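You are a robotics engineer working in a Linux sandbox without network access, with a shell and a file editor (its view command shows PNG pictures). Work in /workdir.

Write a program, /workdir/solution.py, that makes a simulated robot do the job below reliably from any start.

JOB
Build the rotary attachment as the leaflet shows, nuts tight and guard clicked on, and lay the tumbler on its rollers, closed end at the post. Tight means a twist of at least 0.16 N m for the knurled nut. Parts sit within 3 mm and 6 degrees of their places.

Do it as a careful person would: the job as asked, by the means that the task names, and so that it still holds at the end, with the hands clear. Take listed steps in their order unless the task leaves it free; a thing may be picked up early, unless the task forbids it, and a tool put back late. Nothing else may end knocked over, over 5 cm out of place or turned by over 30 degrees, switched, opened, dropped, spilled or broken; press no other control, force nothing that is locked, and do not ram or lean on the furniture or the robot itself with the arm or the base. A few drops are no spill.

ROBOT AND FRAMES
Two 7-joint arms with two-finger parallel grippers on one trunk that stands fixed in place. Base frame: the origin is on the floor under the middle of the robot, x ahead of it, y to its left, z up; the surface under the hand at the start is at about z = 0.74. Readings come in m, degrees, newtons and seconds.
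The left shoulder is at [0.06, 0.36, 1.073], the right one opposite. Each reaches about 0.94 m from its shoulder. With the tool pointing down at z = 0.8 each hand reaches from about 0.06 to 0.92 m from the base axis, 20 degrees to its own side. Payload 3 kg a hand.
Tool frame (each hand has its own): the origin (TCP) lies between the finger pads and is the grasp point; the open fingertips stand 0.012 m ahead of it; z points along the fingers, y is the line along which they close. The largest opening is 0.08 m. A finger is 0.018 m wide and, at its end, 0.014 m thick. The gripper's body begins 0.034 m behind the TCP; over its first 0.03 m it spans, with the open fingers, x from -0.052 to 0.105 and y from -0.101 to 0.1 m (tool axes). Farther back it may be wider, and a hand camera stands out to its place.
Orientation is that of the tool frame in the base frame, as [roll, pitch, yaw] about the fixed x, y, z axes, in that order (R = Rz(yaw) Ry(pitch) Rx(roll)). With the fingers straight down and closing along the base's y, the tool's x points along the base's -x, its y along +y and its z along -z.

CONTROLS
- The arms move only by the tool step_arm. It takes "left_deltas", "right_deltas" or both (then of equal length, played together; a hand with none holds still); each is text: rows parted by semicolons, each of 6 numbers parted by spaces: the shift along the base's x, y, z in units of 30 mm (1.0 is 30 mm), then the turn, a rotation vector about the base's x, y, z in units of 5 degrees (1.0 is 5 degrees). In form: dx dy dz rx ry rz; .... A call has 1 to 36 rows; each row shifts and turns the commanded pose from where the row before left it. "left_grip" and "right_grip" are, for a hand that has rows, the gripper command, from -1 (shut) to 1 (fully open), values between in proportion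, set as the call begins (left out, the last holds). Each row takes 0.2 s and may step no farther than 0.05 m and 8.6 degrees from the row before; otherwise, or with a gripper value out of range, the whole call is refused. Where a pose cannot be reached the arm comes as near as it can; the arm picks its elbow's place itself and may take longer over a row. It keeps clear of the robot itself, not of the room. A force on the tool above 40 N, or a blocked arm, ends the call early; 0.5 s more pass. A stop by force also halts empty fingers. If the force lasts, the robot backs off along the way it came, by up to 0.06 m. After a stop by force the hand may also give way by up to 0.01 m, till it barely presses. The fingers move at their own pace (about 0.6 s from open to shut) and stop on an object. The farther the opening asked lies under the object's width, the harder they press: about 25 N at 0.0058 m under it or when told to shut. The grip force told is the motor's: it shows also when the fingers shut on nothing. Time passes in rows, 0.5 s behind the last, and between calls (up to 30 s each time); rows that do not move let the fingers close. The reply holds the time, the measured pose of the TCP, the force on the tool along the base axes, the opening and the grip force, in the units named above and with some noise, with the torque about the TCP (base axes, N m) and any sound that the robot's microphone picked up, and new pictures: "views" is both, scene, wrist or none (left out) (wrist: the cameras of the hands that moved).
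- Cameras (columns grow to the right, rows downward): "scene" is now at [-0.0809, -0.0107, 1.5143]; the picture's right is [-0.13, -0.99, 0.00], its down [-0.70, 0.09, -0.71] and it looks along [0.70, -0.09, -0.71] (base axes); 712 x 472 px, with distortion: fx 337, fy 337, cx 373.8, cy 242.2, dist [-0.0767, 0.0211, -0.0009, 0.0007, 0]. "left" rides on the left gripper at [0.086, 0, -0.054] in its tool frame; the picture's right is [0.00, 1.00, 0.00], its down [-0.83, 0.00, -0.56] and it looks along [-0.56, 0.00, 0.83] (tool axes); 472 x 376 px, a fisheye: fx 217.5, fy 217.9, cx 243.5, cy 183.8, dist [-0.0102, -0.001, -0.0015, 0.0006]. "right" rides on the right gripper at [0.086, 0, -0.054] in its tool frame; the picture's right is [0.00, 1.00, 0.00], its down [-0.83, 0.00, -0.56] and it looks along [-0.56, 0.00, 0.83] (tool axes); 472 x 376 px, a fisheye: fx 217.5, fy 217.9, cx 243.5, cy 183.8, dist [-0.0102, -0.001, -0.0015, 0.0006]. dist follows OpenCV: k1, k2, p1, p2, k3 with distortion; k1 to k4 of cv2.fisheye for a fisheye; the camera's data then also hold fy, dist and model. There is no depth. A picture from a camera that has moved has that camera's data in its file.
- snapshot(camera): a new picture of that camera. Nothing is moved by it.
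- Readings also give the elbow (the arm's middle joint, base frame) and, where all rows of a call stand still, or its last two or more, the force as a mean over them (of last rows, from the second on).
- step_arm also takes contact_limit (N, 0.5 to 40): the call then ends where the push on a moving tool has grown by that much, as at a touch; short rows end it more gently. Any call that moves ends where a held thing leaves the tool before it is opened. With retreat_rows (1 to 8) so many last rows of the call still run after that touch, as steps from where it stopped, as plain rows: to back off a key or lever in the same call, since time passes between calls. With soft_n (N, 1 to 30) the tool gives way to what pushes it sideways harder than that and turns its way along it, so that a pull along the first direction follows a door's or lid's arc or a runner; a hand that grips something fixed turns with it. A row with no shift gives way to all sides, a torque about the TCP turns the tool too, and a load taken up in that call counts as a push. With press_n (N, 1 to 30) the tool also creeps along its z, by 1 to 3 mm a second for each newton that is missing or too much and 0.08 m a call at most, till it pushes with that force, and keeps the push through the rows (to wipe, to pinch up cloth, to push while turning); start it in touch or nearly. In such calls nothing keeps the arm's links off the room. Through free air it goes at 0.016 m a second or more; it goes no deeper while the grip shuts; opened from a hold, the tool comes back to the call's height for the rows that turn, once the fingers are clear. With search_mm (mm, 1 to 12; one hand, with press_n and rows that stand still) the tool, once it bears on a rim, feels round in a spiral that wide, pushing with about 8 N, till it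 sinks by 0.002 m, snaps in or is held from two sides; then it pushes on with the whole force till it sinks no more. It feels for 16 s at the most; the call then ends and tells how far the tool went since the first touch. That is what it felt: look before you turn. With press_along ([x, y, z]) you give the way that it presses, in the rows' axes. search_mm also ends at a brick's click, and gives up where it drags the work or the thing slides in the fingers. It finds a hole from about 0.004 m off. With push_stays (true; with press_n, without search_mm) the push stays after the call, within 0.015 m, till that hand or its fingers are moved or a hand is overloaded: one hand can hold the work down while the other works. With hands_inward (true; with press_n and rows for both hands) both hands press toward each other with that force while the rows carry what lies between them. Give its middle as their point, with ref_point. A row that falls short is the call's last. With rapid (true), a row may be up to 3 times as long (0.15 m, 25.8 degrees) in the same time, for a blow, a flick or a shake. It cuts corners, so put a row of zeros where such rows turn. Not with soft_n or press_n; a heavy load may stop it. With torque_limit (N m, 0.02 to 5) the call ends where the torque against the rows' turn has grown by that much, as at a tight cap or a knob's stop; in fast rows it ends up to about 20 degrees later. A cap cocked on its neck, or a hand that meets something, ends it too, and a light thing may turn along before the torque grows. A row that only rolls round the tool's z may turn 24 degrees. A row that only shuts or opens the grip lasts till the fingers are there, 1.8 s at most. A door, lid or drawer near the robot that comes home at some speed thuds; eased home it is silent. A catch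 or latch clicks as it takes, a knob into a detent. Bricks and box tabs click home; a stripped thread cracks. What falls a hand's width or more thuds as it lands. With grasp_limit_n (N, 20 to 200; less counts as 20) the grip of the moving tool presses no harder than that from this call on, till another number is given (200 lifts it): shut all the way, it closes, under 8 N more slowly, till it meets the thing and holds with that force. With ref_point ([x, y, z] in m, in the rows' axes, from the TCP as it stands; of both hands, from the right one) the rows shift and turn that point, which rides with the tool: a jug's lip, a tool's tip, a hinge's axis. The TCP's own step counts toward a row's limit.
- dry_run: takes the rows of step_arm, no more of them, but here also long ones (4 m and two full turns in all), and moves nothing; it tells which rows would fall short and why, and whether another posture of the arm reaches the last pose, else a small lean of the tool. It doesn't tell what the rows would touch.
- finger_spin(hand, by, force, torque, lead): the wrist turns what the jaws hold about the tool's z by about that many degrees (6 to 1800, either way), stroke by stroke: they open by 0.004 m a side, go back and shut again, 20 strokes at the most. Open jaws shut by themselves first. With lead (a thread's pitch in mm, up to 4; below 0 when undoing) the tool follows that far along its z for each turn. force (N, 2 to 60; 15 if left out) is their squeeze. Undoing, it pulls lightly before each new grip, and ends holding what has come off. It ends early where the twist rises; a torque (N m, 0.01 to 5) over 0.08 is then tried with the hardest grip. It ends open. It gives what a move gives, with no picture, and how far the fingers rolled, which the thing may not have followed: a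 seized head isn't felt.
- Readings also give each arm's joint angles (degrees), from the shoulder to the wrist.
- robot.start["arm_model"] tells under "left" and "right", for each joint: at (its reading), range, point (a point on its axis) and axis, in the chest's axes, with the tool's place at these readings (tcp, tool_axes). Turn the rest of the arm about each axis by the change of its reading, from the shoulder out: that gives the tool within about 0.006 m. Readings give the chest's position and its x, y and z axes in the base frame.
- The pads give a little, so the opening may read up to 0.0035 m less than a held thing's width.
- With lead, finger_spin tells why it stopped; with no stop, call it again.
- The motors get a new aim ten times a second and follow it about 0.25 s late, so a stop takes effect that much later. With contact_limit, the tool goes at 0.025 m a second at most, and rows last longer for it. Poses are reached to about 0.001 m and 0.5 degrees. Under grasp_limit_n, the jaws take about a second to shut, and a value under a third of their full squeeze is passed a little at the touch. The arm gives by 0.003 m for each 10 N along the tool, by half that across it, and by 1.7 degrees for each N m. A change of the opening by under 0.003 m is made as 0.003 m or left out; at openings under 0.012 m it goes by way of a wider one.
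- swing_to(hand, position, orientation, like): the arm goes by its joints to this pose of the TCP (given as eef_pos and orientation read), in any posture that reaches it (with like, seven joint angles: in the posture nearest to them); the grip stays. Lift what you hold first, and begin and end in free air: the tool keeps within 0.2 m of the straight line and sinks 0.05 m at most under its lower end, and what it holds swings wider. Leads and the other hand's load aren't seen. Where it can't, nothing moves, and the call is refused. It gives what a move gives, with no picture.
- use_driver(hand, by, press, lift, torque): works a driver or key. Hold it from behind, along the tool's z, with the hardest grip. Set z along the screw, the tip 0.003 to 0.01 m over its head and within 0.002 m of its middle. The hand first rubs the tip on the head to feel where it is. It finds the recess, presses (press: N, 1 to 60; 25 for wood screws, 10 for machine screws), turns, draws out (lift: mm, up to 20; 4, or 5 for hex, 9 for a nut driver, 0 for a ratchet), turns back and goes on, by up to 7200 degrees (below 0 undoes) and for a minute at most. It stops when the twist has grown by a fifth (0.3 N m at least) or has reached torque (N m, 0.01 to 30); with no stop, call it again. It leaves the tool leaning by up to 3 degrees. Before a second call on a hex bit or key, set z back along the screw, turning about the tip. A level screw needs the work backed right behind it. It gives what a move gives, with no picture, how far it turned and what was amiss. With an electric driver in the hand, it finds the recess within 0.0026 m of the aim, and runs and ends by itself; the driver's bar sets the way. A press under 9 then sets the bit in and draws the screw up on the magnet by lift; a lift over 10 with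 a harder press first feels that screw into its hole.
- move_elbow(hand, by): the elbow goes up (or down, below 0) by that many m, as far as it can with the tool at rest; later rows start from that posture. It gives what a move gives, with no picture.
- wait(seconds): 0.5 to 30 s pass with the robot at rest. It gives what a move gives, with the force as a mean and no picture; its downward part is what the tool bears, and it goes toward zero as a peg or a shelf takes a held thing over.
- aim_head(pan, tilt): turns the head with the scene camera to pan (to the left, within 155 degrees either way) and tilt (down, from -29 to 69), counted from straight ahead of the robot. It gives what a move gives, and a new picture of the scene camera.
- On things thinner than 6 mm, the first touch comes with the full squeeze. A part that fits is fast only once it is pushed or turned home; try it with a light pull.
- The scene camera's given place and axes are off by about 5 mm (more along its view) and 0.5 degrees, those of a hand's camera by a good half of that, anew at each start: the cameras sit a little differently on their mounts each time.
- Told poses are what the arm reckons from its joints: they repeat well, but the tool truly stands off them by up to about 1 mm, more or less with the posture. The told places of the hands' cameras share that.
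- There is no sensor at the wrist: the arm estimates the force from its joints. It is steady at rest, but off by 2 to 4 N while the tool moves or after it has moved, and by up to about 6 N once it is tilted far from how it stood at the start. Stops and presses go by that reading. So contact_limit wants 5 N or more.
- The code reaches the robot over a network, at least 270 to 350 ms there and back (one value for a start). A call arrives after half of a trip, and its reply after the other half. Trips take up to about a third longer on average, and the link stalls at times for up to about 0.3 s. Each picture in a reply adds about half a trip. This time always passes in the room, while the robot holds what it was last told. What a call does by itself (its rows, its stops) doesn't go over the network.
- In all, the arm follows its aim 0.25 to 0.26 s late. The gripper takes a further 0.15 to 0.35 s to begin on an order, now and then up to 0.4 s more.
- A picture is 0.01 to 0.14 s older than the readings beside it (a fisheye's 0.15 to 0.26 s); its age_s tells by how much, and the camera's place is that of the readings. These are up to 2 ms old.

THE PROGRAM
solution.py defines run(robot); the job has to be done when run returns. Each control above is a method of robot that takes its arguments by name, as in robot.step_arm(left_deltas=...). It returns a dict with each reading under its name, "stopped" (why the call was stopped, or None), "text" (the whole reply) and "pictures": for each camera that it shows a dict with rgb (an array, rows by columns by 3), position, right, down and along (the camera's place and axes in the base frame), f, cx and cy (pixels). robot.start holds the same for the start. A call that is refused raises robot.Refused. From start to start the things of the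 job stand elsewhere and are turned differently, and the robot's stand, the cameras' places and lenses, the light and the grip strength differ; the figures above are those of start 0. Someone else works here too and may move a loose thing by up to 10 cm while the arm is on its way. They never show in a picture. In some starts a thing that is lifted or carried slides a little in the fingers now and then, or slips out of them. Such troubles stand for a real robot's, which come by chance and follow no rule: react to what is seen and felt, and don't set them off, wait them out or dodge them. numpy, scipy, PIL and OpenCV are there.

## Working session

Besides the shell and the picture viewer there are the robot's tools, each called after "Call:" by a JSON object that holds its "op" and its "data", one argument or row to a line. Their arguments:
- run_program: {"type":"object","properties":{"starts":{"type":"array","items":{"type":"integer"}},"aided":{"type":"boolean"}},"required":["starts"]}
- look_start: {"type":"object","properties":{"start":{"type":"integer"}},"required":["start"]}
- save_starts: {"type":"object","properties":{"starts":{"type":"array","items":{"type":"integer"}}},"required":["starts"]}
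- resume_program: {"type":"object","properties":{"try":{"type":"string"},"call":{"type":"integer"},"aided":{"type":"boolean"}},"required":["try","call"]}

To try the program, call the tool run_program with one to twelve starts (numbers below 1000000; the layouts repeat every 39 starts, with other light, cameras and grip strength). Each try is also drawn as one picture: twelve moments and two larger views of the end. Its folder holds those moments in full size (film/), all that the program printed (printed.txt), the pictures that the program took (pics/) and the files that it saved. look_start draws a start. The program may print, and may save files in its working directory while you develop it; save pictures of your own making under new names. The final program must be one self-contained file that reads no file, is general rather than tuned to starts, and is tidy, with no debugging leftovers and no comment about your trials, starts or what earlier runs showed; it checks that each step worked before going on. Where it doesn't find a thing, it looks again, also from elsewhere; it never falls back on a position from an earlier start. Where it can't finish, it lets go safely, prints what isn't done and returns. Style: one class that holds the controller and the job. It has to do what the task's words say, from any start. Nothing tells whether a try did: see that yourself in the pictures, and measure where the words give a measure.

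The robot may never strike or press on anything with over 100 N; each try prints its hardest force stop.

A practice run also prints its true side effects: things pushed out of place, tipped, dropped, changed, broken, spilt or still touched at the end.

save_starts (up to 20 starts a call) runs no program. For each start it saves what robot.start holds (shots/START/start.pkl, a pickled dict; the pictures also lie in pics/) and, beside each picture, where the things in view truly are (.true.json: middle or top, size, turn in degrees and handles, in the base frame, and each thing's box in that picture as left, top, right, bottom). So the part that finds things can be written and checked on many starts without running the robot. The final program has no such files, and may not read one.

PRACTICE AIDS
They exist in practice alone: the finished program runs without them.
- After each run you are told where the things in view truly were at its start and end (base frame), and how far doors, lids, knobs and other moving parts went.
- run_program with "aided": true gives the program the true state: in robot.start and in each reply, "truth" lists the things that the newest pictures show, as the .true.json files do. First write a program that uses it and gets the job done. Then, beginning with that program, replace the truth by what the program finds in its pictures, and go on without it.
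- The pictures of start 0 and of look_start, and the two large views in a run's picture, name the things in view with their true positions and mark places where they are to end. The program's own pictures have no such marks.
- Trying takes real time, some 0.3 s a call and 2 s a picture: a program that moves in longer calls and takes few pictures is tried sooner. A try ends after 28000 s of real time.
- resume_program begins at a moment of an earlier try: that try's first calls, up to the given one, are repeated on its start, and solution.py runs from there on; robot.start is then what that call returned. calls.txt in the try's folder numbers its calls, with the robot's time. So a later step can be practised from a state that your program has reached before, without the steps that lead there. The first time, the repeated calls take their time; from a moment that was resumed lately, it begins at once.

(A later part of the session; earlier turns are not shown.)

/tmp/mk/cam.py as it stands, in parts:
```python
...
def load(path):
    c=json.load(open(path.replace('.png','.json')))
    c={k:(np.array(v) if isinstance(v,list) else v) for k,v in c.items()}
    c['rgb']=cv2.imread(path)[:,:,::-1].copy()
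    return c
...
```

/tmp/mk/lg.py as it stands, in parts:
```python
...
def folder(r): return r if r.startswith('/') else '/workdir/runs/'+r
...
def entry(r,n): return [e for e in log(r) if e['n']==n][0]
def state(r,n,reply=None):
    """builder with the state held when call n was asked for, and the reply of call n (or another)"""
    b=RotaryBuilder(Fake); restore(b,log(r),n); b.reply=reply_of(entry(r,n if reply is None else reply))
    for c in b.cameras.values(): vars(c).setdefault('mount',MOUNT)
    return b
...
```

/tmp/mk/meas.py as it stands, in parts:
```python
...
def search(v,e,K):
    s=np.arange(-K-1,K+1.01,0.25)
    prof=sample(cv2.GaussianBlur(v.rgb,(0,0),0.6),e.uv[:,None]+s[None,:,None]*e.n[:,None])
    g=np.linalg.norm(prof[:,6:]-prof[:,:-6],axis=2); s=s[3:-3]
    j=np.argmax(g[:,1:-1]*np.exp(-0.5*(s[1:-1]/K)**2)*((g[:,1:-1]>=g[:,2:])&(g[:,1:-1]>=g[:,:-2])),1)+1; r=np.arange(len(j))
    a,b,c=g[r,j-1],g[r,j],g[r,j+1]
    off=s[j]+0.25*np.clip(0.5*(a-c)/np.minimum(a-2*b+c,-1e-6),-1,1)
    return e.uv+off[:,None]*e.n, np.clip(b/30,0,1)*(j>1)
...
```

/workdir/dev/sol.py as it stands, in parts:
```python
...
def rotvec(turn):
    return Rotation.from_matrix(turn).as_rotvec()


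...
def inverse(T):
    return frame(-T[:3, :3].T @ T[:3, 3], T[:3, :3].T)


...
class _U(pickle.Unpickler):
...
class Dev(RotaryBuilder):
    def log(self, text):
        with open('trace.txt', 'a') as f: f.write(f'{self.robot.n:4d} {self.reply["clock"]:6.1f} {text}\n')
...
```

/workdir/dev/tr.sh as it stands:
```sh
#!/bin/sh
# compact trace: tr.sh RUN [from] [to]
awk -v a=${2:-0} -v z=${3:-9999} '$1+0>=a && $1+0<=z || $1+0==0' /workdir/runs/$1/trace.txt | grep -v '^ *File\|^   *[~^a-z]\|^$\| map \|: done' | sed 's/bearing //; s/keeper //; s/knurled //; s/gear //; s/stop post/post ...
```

Call:
{"op": "run_program", "data": {
  "starts": [123,154,155,144,120,133,124,125,132,149,131,142],
  "aided": true
}}

```text
start 123: the program ran to its end; ended at 1947 s after 658 calls; force stops 0; side effects: none; picture: runs/022_start123/film.png
truly, at the start (base frame, m): rotary base middle [0.801, 0.154, 0.776], turned -85.0 degrees; bearing block middle [0.691, 0.451, 0.757], turned 58.0 degrees; bearing block middle [0.669, 0.307, 0.757], turned 118.0 degrees; bearing block middle [0.798, 0.39, 0.757], turned -40.0 degrees; bearing block middle [0.738, 0.411, 0.757], turned -179.0 degrees; stepper motor middle [0.946, 0.365, 0.763], turned -72.0 degrees; drive roller middle [0.732, -0.151, 0.763], turned -90.0 degrees; drive roller middle [0.732, -0.209, 0.763], turned -90.0 degrees; keeper bar middle [0.645, 0.25, 0.758], turned -90.0 degrees; keeper bar middle [0.646, 0.202, 0.758], turned -88.0 degrees; stop post middle [0.645, 0.04, 0.793], turned 0.0 degrees; steel tumbler middle [0.762, -0.068, 0.796], turned -36.0 degrees; knurled nut middle [0.696, 0.074, 0.75], turned 123.0 degrees; knurled nut middle [0.631, 0.095, 0.752], turned -6.0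 degrees; gear guard middle [0.635, -0.061, 0.767], turned 143.0 degrees; dropper bottle middle [0.555, -0.37, 0.784], turned -90.0 degrees
truly, at the end (base frame, m): rotary base middle [0.798, 0.153, 0.776], turned -86.0 degrees; bearing block middle [0.781, 0.033, 0.771], turned -86.0 degrees; bearing block middle [0.819, 0.209, 0.771], turned 94.0 degrees; bearing block middle [0.77, 0.206, 0.771], turned -86.0 degrees; bearing block middle [0.829, 0.037, 0.771], turned 94.0 degrees; stepper motor middle [0.791, 0.257, 0.777], turned -87.0 degrees; drive roller middle [0.823, 0.133, 0.784], turned -177.0 degrees; drive roller middle [0.775, 0.126, 0.784], turned -176.0 degrees; keeper bar middle [0.806, 0.035, 0.794], turned -86.0 degrees; keeper bar middle [0.795, 0.208, 0.794], turned -86.0 degrees; stop post middle [0.667, 0.134, 0.793], turned 59.0 degrees; steel tumbler middle [0.637, -0.216, 0.796], turned -125.0 degrees; knurled nut middle [0.805, 0.035, 0.806], turned 151.0 degrees; knurled nut middle [0.794, 0.207, 0.806], turned 156.0 degrees; gear guard middle [0.705, 0.095, 0.76], turned -158.0 degrees; lens brush middle [0.555, -0.45, 0.791], turned -90.0 degrees
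371 the gear guard slipped out of the fingers
395 the gear guard is not where it was; looking for it
415 the gear guard is not where it was; looking for it
436 the gear guard is not where it was; looking for it
453 the gear guard is not where it was; looking for it
461 the gear guard is not where it was; looking for it
479 the gear guard is not where it was; looking for it
501 the gear guard is not where it was; looking for it
520 the gear guard is not where it was; looking for it
533 the left hand did not get to its place
550 the left hand did not get to its place
586 the gear guard is not where it was; looking for it
615 the gear guard is not where it was; looking for it
627 the gear guard slipped out of the fingers
652 the gear guard is not where it was; looking for it
658 Not done: gear guard not in place, stop post not in place, tumbler not in place
end 658 calls 1947.0 s; cpu 158

start 154: the program ran to its end; ended at 1499 s after 536 calls; force stops 0; side effects: none; picture: runs/022_start154/film.png
truly, at the start (base frame, m): rotary base middle [0.848, 0.064, 0.776], turned -94.0 degrees; bearing block middle [0.783, 0.377, 0.757], turned 75.0 degrees; bearing block middle [0.928, 0.313, 0.757], turned 75.0 degrees; bearing block middle [0.679, 0.281, 0.757], turned -63.0 degrees; bearing block middle [0.724, 0.379, 0.757], turned 58.0 degrees; stepper motor middle [0.756, 0.276, 0.763], turned 89.0 degrees; drive roller middle [0.782, -0.201, 0.763], turned -90.0 degrees; drive roller middle [0.782, -0.259, 0.763], turned -90.0 degrees; keeper bar middle [0.695, 0.2, 0.758], turned -90.0 degrees; keeper bar middle [0.694, 0.135, 0.758], turned -89.0 degrees; stop post middle [0.695, -0.01, 0.793], turned 0.0 degrees; steel tumbler middle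 [0.791, -0.129, 0.796], turned 10.0 degrees; knurled nut middle [0.634, 0.079, 0.747], turned 56.0 degrees; knurled nut middle [0.692, 0.073, 0.752], turned -1.0 degrees; gear guard middle [0.713, -0.092, 0.767], turned 163.0 degrees; gripper finger middle [0.695, 0.46, 0.764], turned 8.0 degrees
truly, at the end (base frame, m): rotary base middle [0.845, 0.064, 0.776], turned -93.0 degrees; bearing block middle [0.815, -0.053, 0.771], turned 87.0 degrees; bearing block middle [0.824, 0.119, 0.771], turned 87.0 degrees; bearing block middle [0.863, -0.055, 0.771], turned -93.0 degrees; stepper motor middle [0.851, 0.167, 0.777], turned -93.0 degrees; drive roller middle [0.82, 0.04, 0.784], turned 177.0 degrees; drive roller middle [0.868, 0.038, 0.784], turned 177.0 degrees; keeper bar middle [0.84, -0.054, 0.794], turned -93.0 degrees; keeper bar middle [0.848, 0.118, 0.794], turned -93.0 degrees; stop post middle [0.841, -0.026, 0.802], turned 154.0 degrees; steel tumbler middle [0.843, 0.038, 0.816], turned 177.0 degrees; knurled nut middle [0.84, -0.054, 0.806], turned 4.0 degrees; knurled nut middle [0.848, 0.118, 0.806], turned 20.0 degrees; gear guard middle [0.849, 0.143, 0.781], turned -93.0 degrees; lens brush middle [0.605, -0.5, 0.791], turned -90.0 degrees; dropper bottle middle [0.605, -0.42, 0.784], turned -90.0 degrees
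108 the stop post slipped out of the fingers
132 the stop post slipped out of the fingers
504 the stop post is not seen clearly in the fingers
536 The attachment is built and the tumbler lies on its rollers.
end 536 calls 1498.5 s; cpu 156

start 155: the program ran to its end; ended at 830 s after 295 calls; force stops 0; side effects: none; picture: runs/022_start155/film.png
truly, at the start (base frame, m): rotary base middle [0.743, 0.07, 0.776], turned -88.0 degrees; bearing block middle [0.557, 0.297, 0.757], turned 38.0 degrees; bearing block middle [0.555, 0.397, 0.757], turned 180.0 degrees; bearing block middle [0.754, 0.329, 0.757], turned -32.0 degrees; bearing block middle [0.686, 0.257, 0.757], turned -6.0 degrees; stepper motor middle [0.911, 0.353, 0.763], turned 137.0 degrees; drive roller middle [0.682, -0.201, 0.763], turned -90.0 degrees; drive roller middle [0.682, -0.259, 0.763], turned -90.0 degrees; keeper bar middle [0.595, 0.2, 0.758], turned -90.0 degrees; keeper bar middle [0.597, 0.153, 0.758], turned -89.0 degrees; stop post middle [0.595, -0.01, 0.793], turned 0.0 degrees; steel tumbler middle [0.632, -0.132, 0.796], turned 27.0 degrees; knurled nut middle [0.598, 0.113, 0.752], turned -149.0 degrees; knurled nut middle [0.649, 0.071, 0.748], turned 88.0 degrees; gear guard middle [0.527, -0.037, 0.767], turned -176.0 degrees; gripper finger middle [0.595, 0.46, 0.764], turned 8.0 degrees
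truly, at the end (base frame, m): rotary base middle [0.742, 0.07, 0.776], turned -88.0 degrees; bearing block middle [0.77, -0.048, 0.771], turned 92.0 degrees; bearing block middle [0.723, -0.049, 0.771], turned 92.0 degrees; bearing block middle [0.716, 0.123, 0.771], turned -88.0 degrees; bearing block middle [0.763, 0.125, 0.771], turned 92.0 degrees; stepper motor middle [0.737, 0.174, 0.777], turned -88.0 degrees; drive roller middle [0.766, 0.045, 0.784], turned -178.0 degrees; drive roller middle [0.719, 0.045, 0.784], turned -178.0 degrees; keeper bar middle [0.74, 0.124, 0.794], turned -88.0 degrees; keeper bar middle [0.746, -0.048, 0.794], turned 92.0 degrees; stop post middle [0.745, -0.021, 0.802], turned -12.0 degrees; steel tumbler middle [0.743, 0.042, 0.817], turned -178.0 degrees; knurled nut middle [0.739, 0.124, 0.806], turned 141.0 degrees; knurled nut middle [0.746, -0.048, 0.806], turned -27.0 degrees; gear guard middle [0.738, 0.149, 0.781], turned -88.0 degrees; lens brush middle [0.505, -0.5, 0.791], turned -90.0 degrees
295 The attachment is built and the tumbler lies on its rollers.
end 295 calls 830.0 s; cpu 95

start 144: the program ran to its end; ended at 1200 s after 348 calls; force stops 0; side effects: none; picture: runs/022_start144/film.png
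truly, at the start (base frame, m): rotary base middle [0.803, -0.019, 0.776], turned -95.0 degrees; bearing block middle [0.664, 0.218, 0.757], turned -139.0 degrees; bearing block middle [0.576, 0.092, 0.757], turned -178.0 degrees; bearing block middle [0.678, -0.162, 0.757], turned 94.0 degrees; bearing block middle [0.784, 0.269, 0.757], turned 47.0 degrees; stepper motor middle [0.909, 0.281, 0.763], turned 114.0 degrees; drive roller middle [0.732, -0.301, 0.763], turned -90.0 degrees; drive roller middle [0.732, -0.359, 0.763], turned -90.0 degrees; keeper bar middle [0.645, 0.091, 0.758], turned -88.0 degrees; keeper bar middle [0.644, 0.037, 0.758], turned -87.0 degrees; stop post middle [0.645, -0.11, 0.793], turned 0.0 degrees; steel tumbler middle [0.793, -0.22, 0.796], turned -165.0 degrees; knurled nut middle [0.581, -0.004, 0.747], turned -92.0 degrees; knurled nut middle [0.679, -0.013, 0.752], turned -29.0 degrees; gear guard middle [0.686, -0.233, 0.767], turned -67.0 degrees; gripper finger middle [0.645, 0.36, 0.764], turned 8.0 degrees
truly, at the end (base frame, m): rotary base middle [0.802, -0.019, 0.776], turned -95.0 degrees; bearing block middle [0.783, 0.037, 0.771], turned -95.0 degrees; bearing block middle [0.816, -0.139, 0.771], turned -95.0 degrees; bearing block middle [0.769, -0.135, 0.771], turned -95.0 degrees; stepper motor middle [0.811, 0.085, 0.777], turned -95.0 degrees; drive roller middle [0.823, -0.047, 0.784], turned 175.0 degrees; drive roller middle [0.777, -0.041, 0.784], turned 175.0 degrees; keeper bar middle [0.746, -0.064, 0.777], turned -95.0 degrees; keeper bar middle [0.807, 0.035, 0.794], turned -95.0 degrees; stop post middle [0.645, -0.11, 0.793], turned 0.0 degrees; steel tumbler middle [0.869, -0.248, 0.768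], turned 14.0 degrees; knurled nut middle [0.581, -0.004, 0.747], turned -92.0 degrees; knurled nut middle [0.679, -0.013, 0.752], turned -29.0 degrees; gear guard middle [0.686, -0.233, 0.767], turned -67.0 degrees; dropper bottle middle [0.555, -0.52, 0.784], turned -90.0 degrees; lens brush middle [0.555, -0.6, 0.791], turned -90.0 degrees
38 the tumbler slipped out of the fingers
59 the right hand was stopped on its way: stopped in row 5 (right hand): the held thing left the tool; the comman
60 the tumbler slipped out of the fingers
88 no tumbler was found
185 the keeper bar slipped out of the fingers
213 no keeper bar was found
235 no keeper bar was found
255 no keeper bar was found
281 no keeper bar was found
301 no keeper bar was found
323 no keeper bar was found
345 no keeper bar was found
348 Not done: keeper bar not in place, knurled nut not in place, knurled nut not in place, gear guard not in place
end 348 calls 1199.9 s; cpu 179

start 120: the program ran to its end; ended at 1482 s after 488 calls; force stops 0; side effects: none; picture: runs/022_start120/film.png
truly, at the start (base frame, m): rotary base middle [0.8, 0.017, 0.776], turned -88.0 degrees; bearing block middle [0.821, 0.33, 0.757], turned -164.0 degrees; bearing block middle [0.753, 0.299, 0.757], turned 96.0 degrees; bearing block middle [0.593, 0.266, 0.757], turned 75.0 degrees; bearing block middle [0.611, 0.324, 0.757], turned 82.0 degrees; stepper motor middle [0.926, 0.281, 0.763], turned 107.0 degrees; drive roller middle [0.732, -0.251, 0.763], turned -90.0 degrees; drive roller middle [0.732, -0.309, 0.763], turned -90.0 degrees; keeper bar middle [0.647, 0.159, 0.758], turned -90.0 degrees; keeper bar middle [0.647, 0.071, 0.75], turned -93.0 degrees; stop post middle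 [0.645, -0.06, 0.793], turned 0.0 degrees; steel tumbler middle [0.844, -0.185, 0.796], turned 6.0 degrees; knurled nut middle [0.643, 0.114, 0.752], turned 163.0 degrees; knurled nut middle [0.688, -0.036, 0.752], turned 13.0 degrees; gear guard middle [0.66, -0.162, 0.767], turned -96.0 degrees; swab tube middle [0.635, -0.47, 0.786], turned -90.0 degrees
truly, at the end (base frame, m): rotary base middle [0.799, 0.017, 0.776], turned -88.0 degrees; bearing block middle [0.78, -0.102, 0.771], turned 92.0 degrees; bearing block middle [0.827, -0.1, 0.771], turned 92.0 degrees; bearing block middle [0.821, 0.071, 0.771], turned 92.0 degrees; bearing block middle [0.773, 0.07, 0.771], turned -88.0 degrees; stepper motor middle [0.795, 0.121, 0.777], turned -88.0 degrees; drive roller middle [0.824, -0.008, 0.784], turned -178.0 degrees; drive roller middle [0.776, -0.009, 0.784], turned -178.0 degrees; keeper bar middle [0.803, -0.101, 0.794], turned -88.0 degrees; keeper bar middle [0.797, 0.071, 0.794], turned 92.0 degrees; stop post middle [0.803, -0.073, 0.802], turned -43.0 degrees; steel tumbler middle [0.8, -0.009, 0.816], turned -178.0 degrees; knurled nut middle [0.804, -0.101, 0.806], turned -169.0 degrees; knurled nut middle [0.797, 0.071, 0.806], turned 161.0 degrees; gear guard middle [0.796, 0.096, 0.781], turned 92.0 degrees; dropper bottle middle [0.555, -0.47, 0.784], turned -90.0 degrees
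50 the tumbler slipped out of the fingers
69 the bearing block cannot go to its place as it is held
184 the keeper bar slipped out of the fingers
207 the keeper bar slipped out of the fingers
488 The attachment is built and the tumbler lies on its rollers.
end 488 calls 1482.0 s; cpu 125

start 133: the program ran to its end; ended at 1539 s after 531 calls; force stops 0; side effects: rt guard on the floor; picture: runs/022_start133/film.png
truly, at the start (base frame, m): rotary base middle [0.804, 0.075, 0.776], turned -85.0 degrees; bearing block middle [0.866, 0.273, 0.757], turned 120.0 degrees; bearing block middle [0.724, 0.339, 0.757], turned -99.0 degrees; bearing block middle [0.648, 0.297, 0.757], turned 70.0 degrees; bearing block middle [0.93, 0.268, 0.757], turned 56.0 degrees; stepper motor middle [0.923, 0.39, 0.763], turned 33.0 degrees; drive roller middle [0.732, -0.201, 0.763], turned -90.0 degrees; drive roller middle [0.732, -0.259, 0.763], turned -90.0 degrees; keeper bar middle [0.645, 0.2, 0.758], turned -90.0 degrees; keeper bar middle [0.645, 0.15, 0.758], turned -90.0 degrees; stop post middle [0.645, -0.01, 0.793], turned 0.0 degrees; steel tumbler middle [0.84, -0.124, 0.796], turned 91.0 degrees; knurled nut middle [0.645, 0.113, 0.752], turned 95.0 degrees; knurled nut middle [0.63, 0.029, 0.752], turned 133.0 degrees; gear guard middle [0.641, -0.128, 0.767], turned -66.0 degrees; gripper finger middle [0.645, 0.46, 0.764], turned 8.0 degrees
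truly, at the end (base frame, m): rotary base middle [0.802, 0.075, 0.776], turned -84.0 degrees; bearing block middle [0.837, -0.04, 0.771], turned 96.0 degrees; bearing block middle [0.772, 0.126, 0.771], turned 96.0 degrees; bearing block middle [0.789, -0.045, 0.771], turned 96.0 degrees; stepper motor middle [0.792, 0.178, 0.777], turned -84.0 degrees; drive roller middle [0.828, 0.051, 0.784], turned -174.0 degrees; drive roller middle [0.78, 0.047, 0.784], turned -174.0 degrees; keeper bar middle [0.796, 0.129, 0.794], turned 96.0 degrees; keeper bar middle [0.813, -0.043, 0.794], turned 96.0 degrees; stop post middle [0.645, -0.01, 0.793], turned 0.0 degrees; steel tumbler middle [0.614, 0.272, 0.796], turned 106.0 degrees; knurled nut middle [0.796, 0.128, 0.806], turned 21.0 degrees; knurled nut middle [0.814, -0.043, 0.806], turned -167.0 degrees; gear guard middle [0.227, -0.207, 0.009], turned -30.0 degrees; lens brush middle [0.555, -0.5, 0.791], turned -90.0 degrees; dropper bottle middle [0.555, -0.42, 0.784], turned -90.0 degrees
337 the gear guard slipped out of the fingers
365 no gear guard was found
384 no gear guard was found
410 no gear guard was found
438 no gear guard was found
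470 no gear guard was found
498 no gear guard was found
526 no gear guard was found
531 Not done: gear guard not in place, stop post not in place, tumbler not in place
end 531 calls 1539.2 s; cpu 199

start 124: the program ran to its end; ended at 1154 s after 424 calls; force stops 0; side effects: none; picture: runs/022_start124/film.png
truly, at the start (base frame, m): rotary base middle [0.802, 0.107, 0.776], turned -85.0 degrees; bearing block middle [0.695, 0.391, 0.757], turned -74.0 degrees; bearing block middle [0.911, 0.406, 0.757], turned 50.0 degrees; bearing block middle [0.652, 0.317, 0.757], turned -35.0 degrees; bearing block middle [0.744, 0.337, 0.757], turned 67.0 degrees; stepper motor middle [0.793, 0.409, 0.763], turned -71.0 degrees; drive roller middle [0.732, -0.151, 0.763], turned -90.0 degrees; drive roller middle [0.732, -0.209, 0.763], turned -90.0 degrees; keeper bar middle [0.642, 0.244, 0.758], turned -92.0 degrees; keeper bar middle [0.645, 0.2, 0.758], turned -90.0 degrees; stop post middle [0.645, 0.04, 0.793], turned 0.0 degrees; steel tumbler middle [0.761, -0.087, 0.796], turned 4.0 degrees; knurled nut middle [0.699, 0.1, 0.749], turned 13.0 degrees; knurled nut middle [0.579, 0.103, 0.747], turned 61.0 degrees; gear guard middle [0.636, -0.061, 0.767], turned 174.0 degrees; swab tube middle [0.635, -0.37, 0.786], turned -90.0 degrees
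truly, at the end (base frame, m): rotary base middle [0.8, 0.105, 0.776], turned -86.0 degrees; bearing block middle [0.832, -0.011, 0.771], turned -86.0 degrees; bearing block middle [0.783, -0.015, 0.771], turned 94.0 degrees; bearing block middle [0.772, 0.157, 0.771], turned 94.0 degrees; stepper motor middle [0.792, 0.209, 0.777], turned -85.0 degrees; drive roller middle [0.825, 0.083, 0.784], turned -176.0 degrees; drive roller middle [0.777, 0.078, 0.784], turned -176.0 degrees; keeper bar middle [0.807, -0.013, 0.794], turned -86.0 degrees; keeper bar middle [0.796, 0.158, 0.794], turned -86.0 degrees; stop post middle [0.806, 0.013, 0.802], turned 35.0 degrees; steel tumbler middle [0.801, 0.077, 0.816], turned 4.0 degrees; knurled nut middle [0.807, -0.013, 0.806], turned -8.0 degrees; knurled nut middle [0.796, 0.159, 0.806], turned 4.0 degrees; gear guard middle [0.794, 0.184, 0.781], turned 94.0 degrees; lens brush middle [0.555, -0.45, 0.791], turned -90.0 degrees; dropper bottle middle [0.555, -0.37, 0.784], turned -90.0 degrees
409 the base is not where it was; looking for it
424 The attachment is built and the tumbler lies on its rollers.
end 424 calls 1154.0 s; cpu 115

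start 125: the program ran to its end; ended at 1276 s after 426 calls; force stops 0; side effects: none; picture: runs/022_start125/film.png
truly, at the start (base frame, m): rotary base middle [0.775, 0.163, 0.776], turned -90.0 degrees; bearing block middle [0.707, 0.499, 0.757], turned 101.0 degrees; bearing block middle [0.912, 0.369, 0.757], turned -146.0 degrees; bearing block middle [0.828, 0.386, 0.757], turned -5.0 degrees; bearing block middle [0.76, 0.398, 0.757], turned -151.0 degrees; stepper motor middle [0.675, 0.411, 0.763], turned -113.0 degrees; drive roller middle [0.732, -0.101, 0.763], turned -90.0 degrees; drive roller middle [0.732, -0.159, 0.763], turned -90.0 degrees; keeper bar middle [0.644, 0.303, 0.758], turned -97.0 degrees; keeper bar middle [0.645, 0.25, 0.758], turned -90.0 degrees; stop post middle [0.645, 0.09, 0.793], turned 0.0 degrees; steel tumbler middle [0.814, -0.032, 0.796], turned -2.0 degrees; knurled nut middle [0.594, 0.16, 0.75], turned 142.0 degrees; knurled nut middle [0.581, 0.094, 0.747], turned -161.0 degrees; gear guard middle [0.647, -0.032, 0.767], turned 94.0 degrees; dropper bottle middle [0.555, -0.32, 0.784], turned -90.0 degrees
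truly, at the end (base frame, m): rotary base middle [0.773, 0.163, 0.776], turned -89.0 degrees; bearing block middle [0.799, 0.045, 0.771], turned 91.0 degrees; bearing block middle [0.751, 0.045, 0.771], turned -89.0 degrees; bearing block middle [0.797, 0.218, 0.771], turned 91.0 degrees; bearing block middle [0.748, 0.216, 0.771], turned -89.0 degrees; stepper motor middle [0.772, 0.267, 0.777], turned -89.0 degrees; drive roller middle [0.798, 0.139, 0.784], turned -179.0 degrees; drive roller middle [0.749, 0.14, 0.784], turned -179.0 degrees; keeper bar middle [0.774, 0.045, 0.794], turned 91.0 degrees; keeper bar middle [0.773, 0.217, 0.794], turned -89.0 degrees; stop post middle [0.775, 0.072, 0.802], turned -14.0 degrees; steel tumbler middle [0.774, 0.135, 0.816], turned -179.0 degrees; knurled nut middle [0.775, 0.045, 0.806], turned -53.0 degrees; knurled nut middle [0.772, 0.217, 0.806], turned 82.0 degrees; gear guard middle [0.772, 0.243, 0.781], turned 91.0 degrees; lens brush middle [0.555, -0.4, 0.791], turned -90.0 degrees
60 the bearing block slipped out of the fingers
110 the bearing block is not where it was; looking for it
147 the motor is not where it was; looking for it
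417 the base is not where it was; looking for it
426 The attachment is built and the tumbler lies on its rollers.
end 426 calls 1275.6 s; cpu 187

start 132: the program ran to its end; ended at 1039 s after 353 calls; force stops 0; side effects: none; picture: runs/022_start132/film.png
truly, at the start (base frame, m): rotary base middle [0.79, 0.014, 0.776], turned -96.0 degrees; bearing block middle [0.676, 0.308, 0.757], turned -148.0 degrees; bearing block middle [0.857, 0.286, 0.757], turned -58.0 degrees; bearing block middle [0.755, 0.2, 0.757], turned -152.0 degrees; bearing block middle [0.936, 0.298, 0.757], turned 138.0 degrees; stepper motor middle [0.755, 0.306, 0.763], turned 25.0 degrees; drive roller middle [0.732, -0.251, 0.763], turned -90.0 degrees; drive roller middle [0.732, -0.309, 0.763], turned -90.0 degrees; keeper bar middle [0.645, 0.15, 0.758], turned -90.0 degrees; keeper bar middle [0.647, 0.076, 0.75], turned -89.0 degrees; stop post middle [0.645, -0.06, 0.793], turned 0.0 degrees; steel tumbler middle [0.756, -0.186, 0.796], turned 7.0 degrees; knurled nut middle [0.682, -0.009, 0.752], turned 164.0 degrees; knurled nut middle [0.63, -0.001, 0.752], turned -107.0 degrees; gear guard middle [0.646, -0.157, 0.767], turned 54.0 degrees; swab tube middle [0.635, -0.47, 0.786], turned -90.0 degrees
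truly, at the end (base frame, m): rotary base middle [0.789, 0.014, 0.776], turned -96.0 degrees; bearing block middle [0.801, -0.106, 0.771], turned 84.0 degrees; bearing block middle [0.77, 0.07, 0.771], turned -95.0 degrees; bearing block middle [0.754, -0.101, 0.771], turned -96.0 degrees; stepper motor middle [0.799, 0.117, 0.777], turned -96.0 degrees; drive roller middle [0.81, -0.014, 0.784], turned 174.0 degrees; drive roller middle [0.762, -0.007, 0.784], turned 175.0 degrees; keeper bar middle [0.777, -0.103, 0.794], turned 84.0 degrees; keeper bar middle [0.794, 0.067, 0.794], turned -95.0 degrees; stop post middle [0.78, -0.076, 0.802], turned -5.0 degrees; steel tumbler middle [0.786, -0.013, 0.816], turned 175.0 degrees; knurled nut middle [0.794, 0.068, 0.806], turned -55.0 degrees; knurled nut middle [0.777, -0.103, 0.806], turned 48.0 degrees; gear guard middle [0.797, 0.093, 0.781], turned -96.0 degrees; dropper bottle middle [0.555, -0.47, 0.784], turned -90.0 degrees; lens brush middle [0.555, -0.55, 0.791], turned -90.0 degrees
89 the motor slipped out of the fingers
353 The attachment is built and the tumbler lies on its rollers.
end 353 calls 1038.4 s; cpu 114

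start 149: the program ran to its end; ended at 998 s after 359 calls; force stops 0; side effects: none; picture: runs/022_start149/film.png
truly, at the start (base frame, m): rotary base middle [0.785, 0.017, 0.776], turned -90.0 degrees; bearing block middle [0.632, 0.284, 0.757], turned -161.0 degrees; bearing block middle [0.931, 0.333, 0.757], turned -3.0 degrees; bearing block middle [0.68, 0.209, 0.757], turned 17.0 degrees; bearing block middle [0.851, 0.221, 0.757], turned -111.0 degrees; stepper motor middle [0.753, 0.231, 0.763], turned -19.0 degrees; drive roller middle [0.732, -0.251, 0.763], turned -90.0 degrees; drive roller middle [0.732, -0.309, 0.763], turned -90.0 degrees; keeper bar middle [0.646, 0.147, 0.758], turned -101.0 degrees; keeper bar middle [0.645, 0.1, 0.758], turned -90.0 degrees; stop post middle [0.645, -0.06, 0.793], turned 0.0 degrees; steel tumbler middle [0.813, -0.178, 0.796], turned 91.0 degrees; knurled nut middle [0.609, 0.052, 0.752], turned 52.0 degrees; knurled nut middle [0.629, 0.005, 0.752], turned 143.0 degrees; gear guard middle [0.637, -0.142, 0.767], turned -110.0 degrees; dropper bottle middle [0.555, -0.47, 0.784], turned -90.0 degrees
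truly, at the end (base frame, m): rotary base middle [0.783, 0.017, 0.776], turned -89.0 degrees; bearing block middle [0.809, -0.1, 0.771], turned 91.0 degrees; bearing block middle [0.761, -0.101, 0.771], turned -90.0 degrees; bearing block middle [0.759, 0.071, 0.771], turned 91.0 degrees; bearing block middle [0.807, 0.072, 0.771], turned -89.0 degrees; stepper motor middle [0.783, 0.121, 0.777], turned -89.0 degrees; drive roller middle [0.807, -0.008, 0.784], turned -179.0 degrees; drive roller middle [0.76, -0.007, 0.784], turned -179.0 degrees; keeper bar middle [0.785, -0.101, 0.794], turned 91.0 degrees; keeper bar middle [0.783, 0.071, 0.794], turned -89.0 degrees; stop post middle [0.784, -0.073, 0.802], turned 16.0 degrees; steel tumbler middle [0.784, -0.009, 0.816], turned -179.0 degrees; knurled nut middle [0.785, -0.101, 0.806], turned -47.0 degrees; knurled nut middle [0.783, 0.071, 0.806], turned 119.0 degrees; gear guard middle [0.783, 0.097, 0.781], turned 91.0 degrees; dropper bottle middle [0.555, -0.47, 0.784], turned -90.0 degrees
342 the base is not where it was; looking for it
359 The attachment is built and the tumbler lies on its rollers.
end 359 calls 997.9 s; cpu 96

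start 131: the program ran to its end; ended at 1578 s after 568 calls; force stops 0; side effects: none; picture: runs/022_start131/film.png
truly, at the start (base frame, m): rotary base middle [0.797, 0.163, 0.776], turned -92.0 degrees; bearing block middle [0.773, 0.434, 0.757], turned 141.0 degrees; bearing block middle [0.787, 0.347, 0.757], turned 151.0 degrees; bearing block middle [0.7, 0.395, 0.757], turned -82.0 degrees; bearing block middle [0.749, 0.48, 0.757], turned -103.0 degrees; stepper motor middle [0.854, 0.445, 0.763], turned 109.0 degrees; drive roller middle [0.732, -0.101, 0.763], turned -90.0 degrees; drive roller middle [0.732, -0.159, 0.763], turned -90.0 degrees; keeper bar middle [0.646, 0.291, 0.758], turned -86.0 degrees; keeper bar middle [0.644, 0.252, 0.758], turned -89.0 degrees; stop post middle [0.645, 0.09, 0.793], turned 0.0 degrees; steel tumbler middle [0.838, -0.026, 0.796], turned 174.0 degrees; knurled nut middle [0.638, 0.212, 0.752], turned 3.0 degrees; knurled nut middle [0.664, 0.135, 0.752], turned 126.0 degrees; gear guard middle [0.651, -0.02, 0.767], turned -99.0 degrees; swab tube middle [0.635, -0.32, 0.786], turned -90.0 degrees
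truly, at the end (base frame, m): rotary base middle [0.784, 0.161, 0.776], turned -97.0 degrees; bearing block middle [0.794, 0.041, 0.771], turned 83.0 degrees; bearing block middle [0.813, 0.212, 0.771], turned -96.0 degrees; bearing block middle [0.766, 0.218, 0.771], turned -96.0 degrees; bearing block middle [0.747, 0.046, 0.771], turned 84.0 degrees; stepper motor middle [0.796, 0.264, 0.777], turned -97.0 degrees; drive roller middle [0.805, 0.135, 0.784], turned 173.0 degrees; drive roller middle [0.757, 0.14, 0.784], turned 174.0 degrees; keeper bar middle [0.79, 0.214, 0.794], turned 84.0 degrees; keeper bar middle [0.77, 0.044, 0.794], turned 84.0 degrees; stop post middle [0.765, 0.071, 0.797], turned 57.0 degrees; steel tumbler middle [0.838, -0.026, 0.796], turned 174.0 degrees; knurled nut middle [0.79, 0.214, 0.806], turned 0.0 degrees; knurled nut middle [0.77, 0.044, 0.806], turned 97.0 degrees; gear guard middle [0.793, 0.24, 0.781], turned -97.0 degrees; lens brush middle [0.555, -0.4, 0.791], turned -90.0 degrees
128 the knurled nut is not where it was; looking for it
380 the stop post does not sit in its place
382 the stop post is not where it was; looking for it
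395 no stop post was found
421 no stop post was found
445 no stop post was found
467 no stop post was found
495 no stop post was found
519 no stop post was found
541 no stop post was found
563 no stop post was found
568 Not done: stop post not in place, tumbler not in place
end 568 calls 1578.3 s; cpu 166

start 142: the program ran to its end; ended at 917 s after 365 calls; force stops 0; side effects: none; picture: runs/022_start142/film.png
truly, at the start (base frame, m): rotary base middle [0.794, 0.111, 0.776], turned -86.0 degrees; bearing block middle [0.754, 0.308, 0.757], turned 64.0 degrees; bearing block middle [0.676, 0.393, 0.757], turned 157.0 degrees; bearing block middle [0.583, 0.063, 0.757], turned 170.0 degrees; bearing block middle [0.876, 0.303, 0.757], turned -132.0 degrees; stepper motor middle [0.766, 0.393, 0.763], turned -111.0 degrees; drive roller middle [0.732, -0.151, 0.763], turned -90.0 degrees; drive roller middle [0.732, -0.209, 0.763], turned -90.0 degrees; keeper bar middle [0.645, 0.25, 0.758], turned -90.0 degrees; keeper bar middle [0.645, 0.2, 0.758], turned -90.0 degrees; stop post middle [0.645, 0.04, 0.793], turned 0.0 degrees; steel tumbler middle [0.79, -0.085, 0.796], turned 0.0 degrees; knurled nut middle [0.661, 0.157, 0.752], turned 43.0 degrees; knurled nut middle [0.689, 0.051, 0.752], turned -118.0 degrees; gear guard middle [0.623, -0.063, 0.767], turned 19.0 degrees; swab tube middle [0.635, -0.37, 0.786], turned -90.0 degrees
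truly, at the end (base frame, m): rotary base middle [0.782, 0.114, 0.776], turned -92.0 degrees; bearing block middle [0.76, 0.169, 0.771], turned -92.0 degrees; bearing block middle [0.803, -0.005, 0.771], turned 88.0 degrees; bearing block middle [0.754, -0.003, 0.771], turned -92.0 degrees; stepper motor middle [0.786, 0.217, 0.777], turned -92.0 degrees; drive roller middle [0.806, 0.09, 0.784], turned 178.0 degrees; drive roller middle [0.758, 0.089, 0.784], turned 178.0 degrees; keeper bar middle [0.778, -0.004, 0.794], turned -92.0 degrees; keeper bar middle [0.784, 0.168, 0.794], turned -92.0 degrees; stop post middle [0.78, 0.023, 0.802], turned 43.0 degrees; steel tumbler middle [0.781, 0.086, 0.816], turned 178.0 degrees; knurled nut middle [0.784, 0.168, 0.806], turned -46.0 degrees; knurled nut middle [0.779, -0.004, 0.806], turned 152.0 degrees; gear guard middle [0.785, 0.193, 0.781], turned 88.0 degrees; lens brush middle [0.555, -0.45, 0.791], turned -90.0 degrees; dropper bottle middle [0.555, -0.37, 0.784], turned -90.0 degrees
365 The attachment is built and the tumbler lies on its rollers.
end 365 calls 916.5 s; cpu 67
```

```bash
cd /workdir/dev; cat > s1.py <<'E'
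from lg import *
import sol,io
for r in sys.argv[1:]:
    L=log(r); ns=[int(l.split()[0]) for l in open(folder(r)+'/trace.txt') if 'slipped out' in l]
    for n in ns:
        while not sol._U(io.BytesIO(entry(r,n-1)['state'])).load()['held'] is None and entry(r,n-1)['reply'][('left' if 'left_deltas' in entry(r,n-1)['kw'] else 'right')+'_width']<.006: n-=1
        e=entry(r,n); S=sol._U(io.BytesIO(e['state'])).load(); t=S['held']; k=e['kw']; h='left' if 'left_deltas' in k else 'right'; p=e['reply']
        g=max(x['n'] for x in L if x['n']<n and x['stack'].endswith('take>grip')); pg=entry(r,g)['reply']
        rows=np.array([[float(v) for v in w.split()] for w in k[h+'_deltas'].split(';')]); m=re.search(r'row (\d+)',p['stopped'] or ''); i=int(m.group(1)) if m else -1
        G=inverse(t.in_hand)
        print(r[4:],n,t.kind.name.split()[-1],'grip@%d F%.0f w%.1f'%(g,pg[h+'_gripper_force'],pg[h+'_width']*1e3),'tcp in thing',np.round(G[:3,3]*1e3),'along',G[:3,2].round(1),'| row %d/%d'%(i,len(rows)),'dt %.1f'%(p['clock']-pg['clock']),'from',np.round(np.array(pg[h+'_eef_pos'])*1e3),'at',np.round(np.array(p[h+'_eef_pos'])*1e3),p.get('heard'),(p['stopped'] or '')[30:60])
E
python3 s1.py $(cd ../runs; ls -d 022_* 020_start116 020_start84 019_start42 019_start47 019_start54 019_start76)
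```

```text
start42 112 roller grip@111 F29 w24.7 tcp in thing [-12.   0.  70.] along [ 1.   0.  -0.1] | row 35/36 dt 8.1 from [ 793. -188.  767.] at [ 815. -109.  920.] None : the held thing left the tool
start47 24 block grip@23 F28 w15.9 tcp in thing [ 0.  0. 28.] along [ 0.  -0.1 -1. ] | row 9/17 dt 2.3 from [759. 398. 768.] at [755. 321. 857.] None the held thing left the tool; 
start54 127 bar grip@126 F44 w15.2 tcp in thing [ 0. -6. 19.] along [ 0.   0.5 -0.9] | row 22/36 dt 5.1 from [652.  76. 763.] at [710. -13. 851.] None  the held thing left the tool;
start54 146 bar grip@145 F44 w15.2 tcp in thing [ 0. 33. 17.] along [ 0.  -0.3 -1. ] | row 17/28 dt 4.2 from [ 686. -117.  758.] at [ 668. -173.  871.] thud : the held thing left the tool
start76 120 block grip@119 F30 w15.9 tcp in thing [ 0.  6. 35.] along [ 0.  -0.5 -0.9] | row 13/18 dt 3.4 from [669. 245. 776.] at [812.  13. 872.] thud : the held thing left the tool
start116 14 block grip@13 F45 w16.0 tcp in thing [-0. -0. 28.] along [ 0.  0. -1.] | row 5/23 dt 1.7 from [686. 257. 768.] at [688. 256. 856.] None the held thing left the tool; 
start116 51 block grip@50 F45 w16.0 tcp in thing [ 0.  3. 34.] along [-0.  -0.3 -1. ] | row 12/22 dt 3.2 from [555. 393. 774.] at [663. 169. 863.] None  the held thing left the tool;
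start116 111 block grip@110 F45 w16.0 tcp in thing [-0. -0. 28.] along [ 0.  -0.1 -1. ] | row 14/23 dt 3.5 from [691.  45. 782.] at [708.  -9. 858.] None  the held thing left the tool;
start116 130 block grip@127 F45 w16.0 tcp in thing [ 0.  0. 31.] along [ 0.   0.1 -1. ] | row 4/11 dt 8.8 from [706.   4. 784.] at [722. -49. 820.] None  the held thing left the tool;
start84 45 block grip@44 F32 w33.9 tcp in thing [-3. -0. 29.] along [ 0.3  0.  -1. ] | row 5/14 dt 2.2 from [689. 449. 769.] at [692. 406. 807.] None the held thing left the tool; 
start120 50 tumbler grip@49 F32 w55.7 tcp in thing [-0. -0. 88.] along [ 0.3  0.  -1. ] | row 6/12 dt 2.6 from [ 844. -185.  828.] at [ 859. -223.  870.] None  the held thing left the tool;
start120 184 bar grip@183 F33 w15.1 tcp in thing [ 0. -5. 16.] along [-0.   0.5 -0.9] | row 4/36 dt 1.7 from [652. 159. 769.] at [651. 159. 850.] None the held thing left the tool; 
start120 207 bar grip@206 F32 w14.8 tcp in thing [ -0. -14.  17.] along [ 0.  0. -1.] | row 9/26 dt 2.9 from [633.  71. 761.] at [656. 104. 793.] None the held thing left the tool; 
start123 371 guard grip@370 F23 w18.0 tcp in thing [-0. 33. 62.] along [ 0. -0. -1.] | row 5/28 dt 1.7 from [655. -34. 802.] at [657. -30. 877.] None the held thing left the tool; 
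start123 627 guard grip@626 F23 w13.3 tcp in thing [ 11. -49.  32.] along [-1.   0.  -0.3] | row 6/36 dt 2.0 from [750.  -9. 767.] at [749.  -9. 872.] None the held thing left the tool; 
start125 60 block grip@59 F38 w16.0 tcp in thing [ 0. 10. 38.] along [-0.  -0.5 -0.9] | row 5/16 dt 1.8 from [904. 377. 778.] at [900. 375. 867.] None the held thing left the tool; 
start132 89 motor grip@88 F34 w42.0 tcp in thing [-2.  0. 37.] along [ 0.4 -0.  -0.9] | row 4/36 dt 1.7 from [744. 301. 777.] at [744. 302. 862.] None the held thing left the tool; 
start133 337 guard grip@336 F32 w17.9 tcp in thing [-0. 33. 62.] along [-0. -0. -1.] | row 5/18 dt 1.7 from [ 610. -142.  802.] at [ 612. -139.  918.] None the held thing left the tool; 
start144 38 tumbler grip@37 F40 w55.0 tcp in thing [-1. -0. 88.] along [ 0.3  0.  -1. ] | row 5/24 dt 2.6 from [ 793. -221.  828.] at [ 789. -213.  915.] None  the held thing left the tool;
start144 60 tumbler grip@58 F40 w54.5 tcp in thing [-1.  0. 88.] along [ 0.3 -0.  -1. ] | row -1/8 dt 5.3 from [ 794. -221.  828.] at [770. -64. 856.] None 
start144 185 bar grip@184 F40 w15.0 tcp in thing [-0. -0. 11.] along [-0. -0. -1.] | row 11/15 dt 3.2 from [646.  91. 764.] at [ 769. -103.  839.] None : the held thing left the tool
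start154 108 post grip@107 F29 w13.4 tcp in thing [-0. -0. 87.] along [ 0.  0. -1.] | row 4/14 dt 2.0 from [696. -12. 832.] at [692. -26. 879.] None  the held thing left the tool;
start154 132 post grip@131 F29 w13.4 tcp in thing [-1. -0. 87.] along [ 0.1 -0.  -1. ] | row 10/14 dt 3.2 from [694. -12. 832.] at [ 646. -240.  879.] None : the held thing left the tool
```

```bash
cd /workdir/dev
grep -c OK /tmp/mock_a.txt; wc -l /tmp/mock_a.txt; ./tr.sh 022_start131 340 400 | cut -c1-150; ./tr.sh 022_start131 | grep "base(" | awk '{print $1,$0}' | sed -e 's/.*base(\(.*\)/\1/' | awk 'NR%4==0' | cut -c1-110 | tail -22
```

```text
30
39 /tmp/mock_a.txt
 340 901.0 base(True moved [-0.1 -0.4] 0.10) base q0.59 [782 162 778] err [-2.2 1.5 1.6] yaw -96.7/-97.0 t 0.0/0
 340 901.0 sits(True off 0.7) nut q0.69 [768 45 805] err [-1.8 0.9 -0.5] yaw -51.7/97.0 t 0.5/0
 340 901.0 take guard left final cost 1.5 leans [0, 0] tight 0
 341 904.6 see1(True moved 2.4 0) guard q0.88 [650 -19 767] err [-1.3 0.8 -0. ] yaw 80.6/-99.0 t 0.0/0
 345 913.8 held(slid [0.5 -0.2 -0. ] 0.0) guard q0.74 [791 242 848] err [-1. 1.1 0.3] yaw 83.5/-97.0 t 0.1/0
 345 913.8 base(True moved [0.8 -2.1] 0.16) base q0.63 [783 160 777] err [-1.4 -0.6 1.5] yaw -96.5/-97.0 t 0.1/0
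 346 915.6 held(slid [0.3 0. 0. ] 0.0) guard q0.84 [792 240 826] err [-2.2 0.9 0.2] yaw 83.5/-97.0 t 0.1/0
 346 915.6 base(True moved [-0. 0.8] 0.02) base q0.67 [783 161 777] err [-1.5 0.2 0.6] yaw -96.5/-97.0 t 0.1/0
 348 919.4 * the guard is held up 3 mm above its place
 351 926.8 * the guard is held up 3 mm above its place
 356 937.9 base(True moved [0.1 -0.5] 0.08) base q0.60 [783 161 778] err [-1.4 -0.3 1.9] yaw -96.6/-97.0 t 0.1/0
 356 937.9 sits(True off 1.7) guard q0.84 [791 241 782] err [-2.2 0.7 1.4] yaw 83.5/-97.0 t 1.8/0
 362 951.6 base(True moved [0.2 0.6] 0.23) base q0.65 [783 161 777] err [-1.2 0.4 1.3] yaw -96.8/-97.0 t 0.0/0
 362 951.6 sits(True off 0.9) guard q0.68 [792 240 780] err [-0.7 0.3 -1.4] yaw 83.5/-97.0 t 0.3/0
 362 951.6 take post left final cost 0.2 leans [0, 0] tight 0
 363 954.7 see1(True moved 7.2 0) post q0.76 [624 344 781] err [0.4 -1.7 -6.5] yaw -75.0/30.0 t 0.6/0
 367 964.1 held(slid [6.4 -0.2 -1.9] 11.4) post q0.66 [767 75 870] err [-3.2 3.3 -4.7] yaw -36.7/68.0 t 11.5/1
 367 964.1 base(True moved [-1.6 0.8] 0.74) base q0.58 [781 162 778] err [-2.8 1.2 1.9] yaw -96.0/-97.0 t 0.0/0
 368 974.4 held(slid [-0.8 -0. -0.1] 1.7) post q0.60 [772 72 843] err [-2. 2.4 -5.5] yaw -36.2/68.0 t 1.7/12
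 368 974.4 base(True moved [0.5 1.5] 0.46) base q0.51 [782 164 778] err [-2.3 2.7 1.9] yaw -96.5/-97.0 t 0.0/0
 370 985.9 * the post is held up 18 mm above its place
 373 993.7 * the post is held up 18 mm above its place
 378 1004.9 base(True moved [-0.1 -0.2] 0.02) base q0.50 [782 163 778] err [-2.4 2.4 1.9] yaw -96.5/-97.0 t 0.0/0
 378 1004.9 sits(False off 1.5) post q0.08 [772 74 803] err [6.6 2.6 6.2] yaw -36.5/57.0 t 0.9/37
 380 1018.9 base(True moved [1.4 -1.4] 0.10) base q0.56 [783 162 776] err [-1. 1.1 0.4] yaw -96.6/-97.0 t 0.0/0
 380 1018.9 sits(False off 0.3) post q0.08 [773 72 800] err [7.7 1.3 3. ] yaw -36.6/57.0 t 0.2/37
 380 1018.9 * the post does not sit in its place
 382 1028.5 see2(False moved 0.0 0) post q0.07 [773 72 800] err [7.7 1.3 3. ] yaw -36.6/57.0 t 0.2/37
 382 1028.5 * the post is not where it was; looking for it
 395 1082.0 * no post was found
True moved [-0.2 0. ] 0.07) base q0.74 [795 163 777] err [-1.7 0.2 1.2] yaw -91.6/-92.0 t 0.1/0
True moved [0.2 0.4] 0.07) base q0.67 [795 164 778] err [-1.7 1.5 2. ] yaw -91.5/-92.0 t 0.0/0
True moved [-0. 0.7] 0.22) base q0.65 [795 164 778] err [-0.6 0.7 1.9] yaw -91.3/-91.0 t 0.1/0
True moved [-0.7 -0.9] 0.30) base q0.61 [795 164 777] err [-1.4 0.8 1.3] yaw -91.0/-91.0 t 0.0/0
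True moved [-1. 0.6] 0.28) base q0.62 [795 163 777] err [-0.9 0.4 0.5] yaw -91.6/-91.0 t 0.1/0
True moved [0.3 0.2] 0.12) base q0.62 [795 163 777] err [-0.6 -0.1 1.1] yaw -91.6/-92.0 t 0.1/0
True moved [-0.6 -0.1] 0.06) base q0.51 [795 162 777] err [-1.5 -0.6 1.3] yaw -91.9/-91.0 t 0.1/0
True moved [-0.3 -0.6] 0.04) base q0.55 [795 162 777] err [-1.4 -0.6 1.3] yaw -91.8/-91.0 t 0.0/0
True moved [0.1 -0.8] 0.04) base q0.64 [795 162 777] err [-0.9 -0.8 1.3] yaw -91.4/-91.0 t 0.0/0
True moved [-0.4 -1.4] 0.63) base q0.66 [794 164 778] err [-1.2 0.8 1.5] yaw -91.8/-91.0 t 0.0/0
True moved [-0.1 -0.9] 0.47) base q0.65 [792 163 778] err [-1. 1.1 1.7] yaw -92.7/-92.0 t 0.1/0
True moved [-0.3 -0.5] 0.39) base q0.64 [790 163 778] err [-1.3 0.6 1.7] yaw -93.5/-93.0 t 0.0/0
True moved [0.9 -0.2] 0.65) base q0.62 [788 162 778] err [-1.3 1.5 1.7] yaw -94.4/-94.0 t 0.0/0
True moved [-0.1 0.3] 0.52) base q0.63 [785 163 778] err [-1.2 2.5 1.7] yaw -95.6/-95.0 t 0.1/0
True moved [-1.8 0.1] 0.03) base q0.62 [782 162 777] err [-2.4 1.4 1.4] yaw -96.4/-96.0 t 0.1/0
True moved [-0.1 -0.4] 0.10) base q0.59 [782 162 778] err [-2.2 1.5 1.6] yaw -96.7/-97.0 t 0.0/0
True moved [0.2 0.6] 0.23) base q0.65 [783 161 777] err [-1.2 0.4 1.3] yaw -96.8/-97.0 t 0.0/0
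True moved [1.4 -1.4] 0.10) base q0.56 [783 162 776] err [-1. 1.1 0.4] yaw -96.6/-97.0 t 0.0/0
```

```bash
cd /workdir/dev; ./tr.sh 022_start131 | grep post | head -8 | cut -c1-150; python3 lg.py 022_start131 p 363,367,368,378 4 25 4; python3 - <<'E'
from lg import *
b=state('022_start131',363)
for h,c in b.cameras.items(): print(h,c.error[:3,3]*1e3,np.degrees(rotvec(c.error[:3,:3])))
E
```

```text
 196 579.7 take post left hop cost 6.5 leans [0, 0] tight 0
 197 589.5 see1(True moved 6.0 0) post q0.78 [645 89 787] err [0.2 -1.3 -6. ] yaw -75.2/0.0 t 0.1/0
 204 603.8 see1(True moved 4.7 0) post q0.75 [623 348 788] err [-1.1 1.5 -0.2] yaw -0.0/30.0 t 0.4/0
 362 951.6 take post left final cost 0.2 leans [0, 0] tight 0
 363 954.7 see1(True moved 7.2 0) post q0.76 [624 344 781] err [0.4 -1.7 -6.5] yaw -75.0/30.0 t 0.6/0
 367 964.1 held(slid [6.4 -0.2 -1.9] 11.4) post q0.66 [767 75 870] err [-3.2 3.3 -4.7] yaw -36.7/68.0 t 11.5/1
 368 974.4 held(slid [-0.8 -0. -0.1] 1.7) post q0.60 [772 72 843] err [-2. 2.4 -5.5] yaw -36.2/68.0 t 1.7/12
 370 985.9 * the post is held up 18 mm above its place
left [ 2.42 -2.09  5.29] [-0.29  0.1   0.05]
right [-0.93 -0.08 -0.9 ] [-0.26  0.1  -0.2 ]
```

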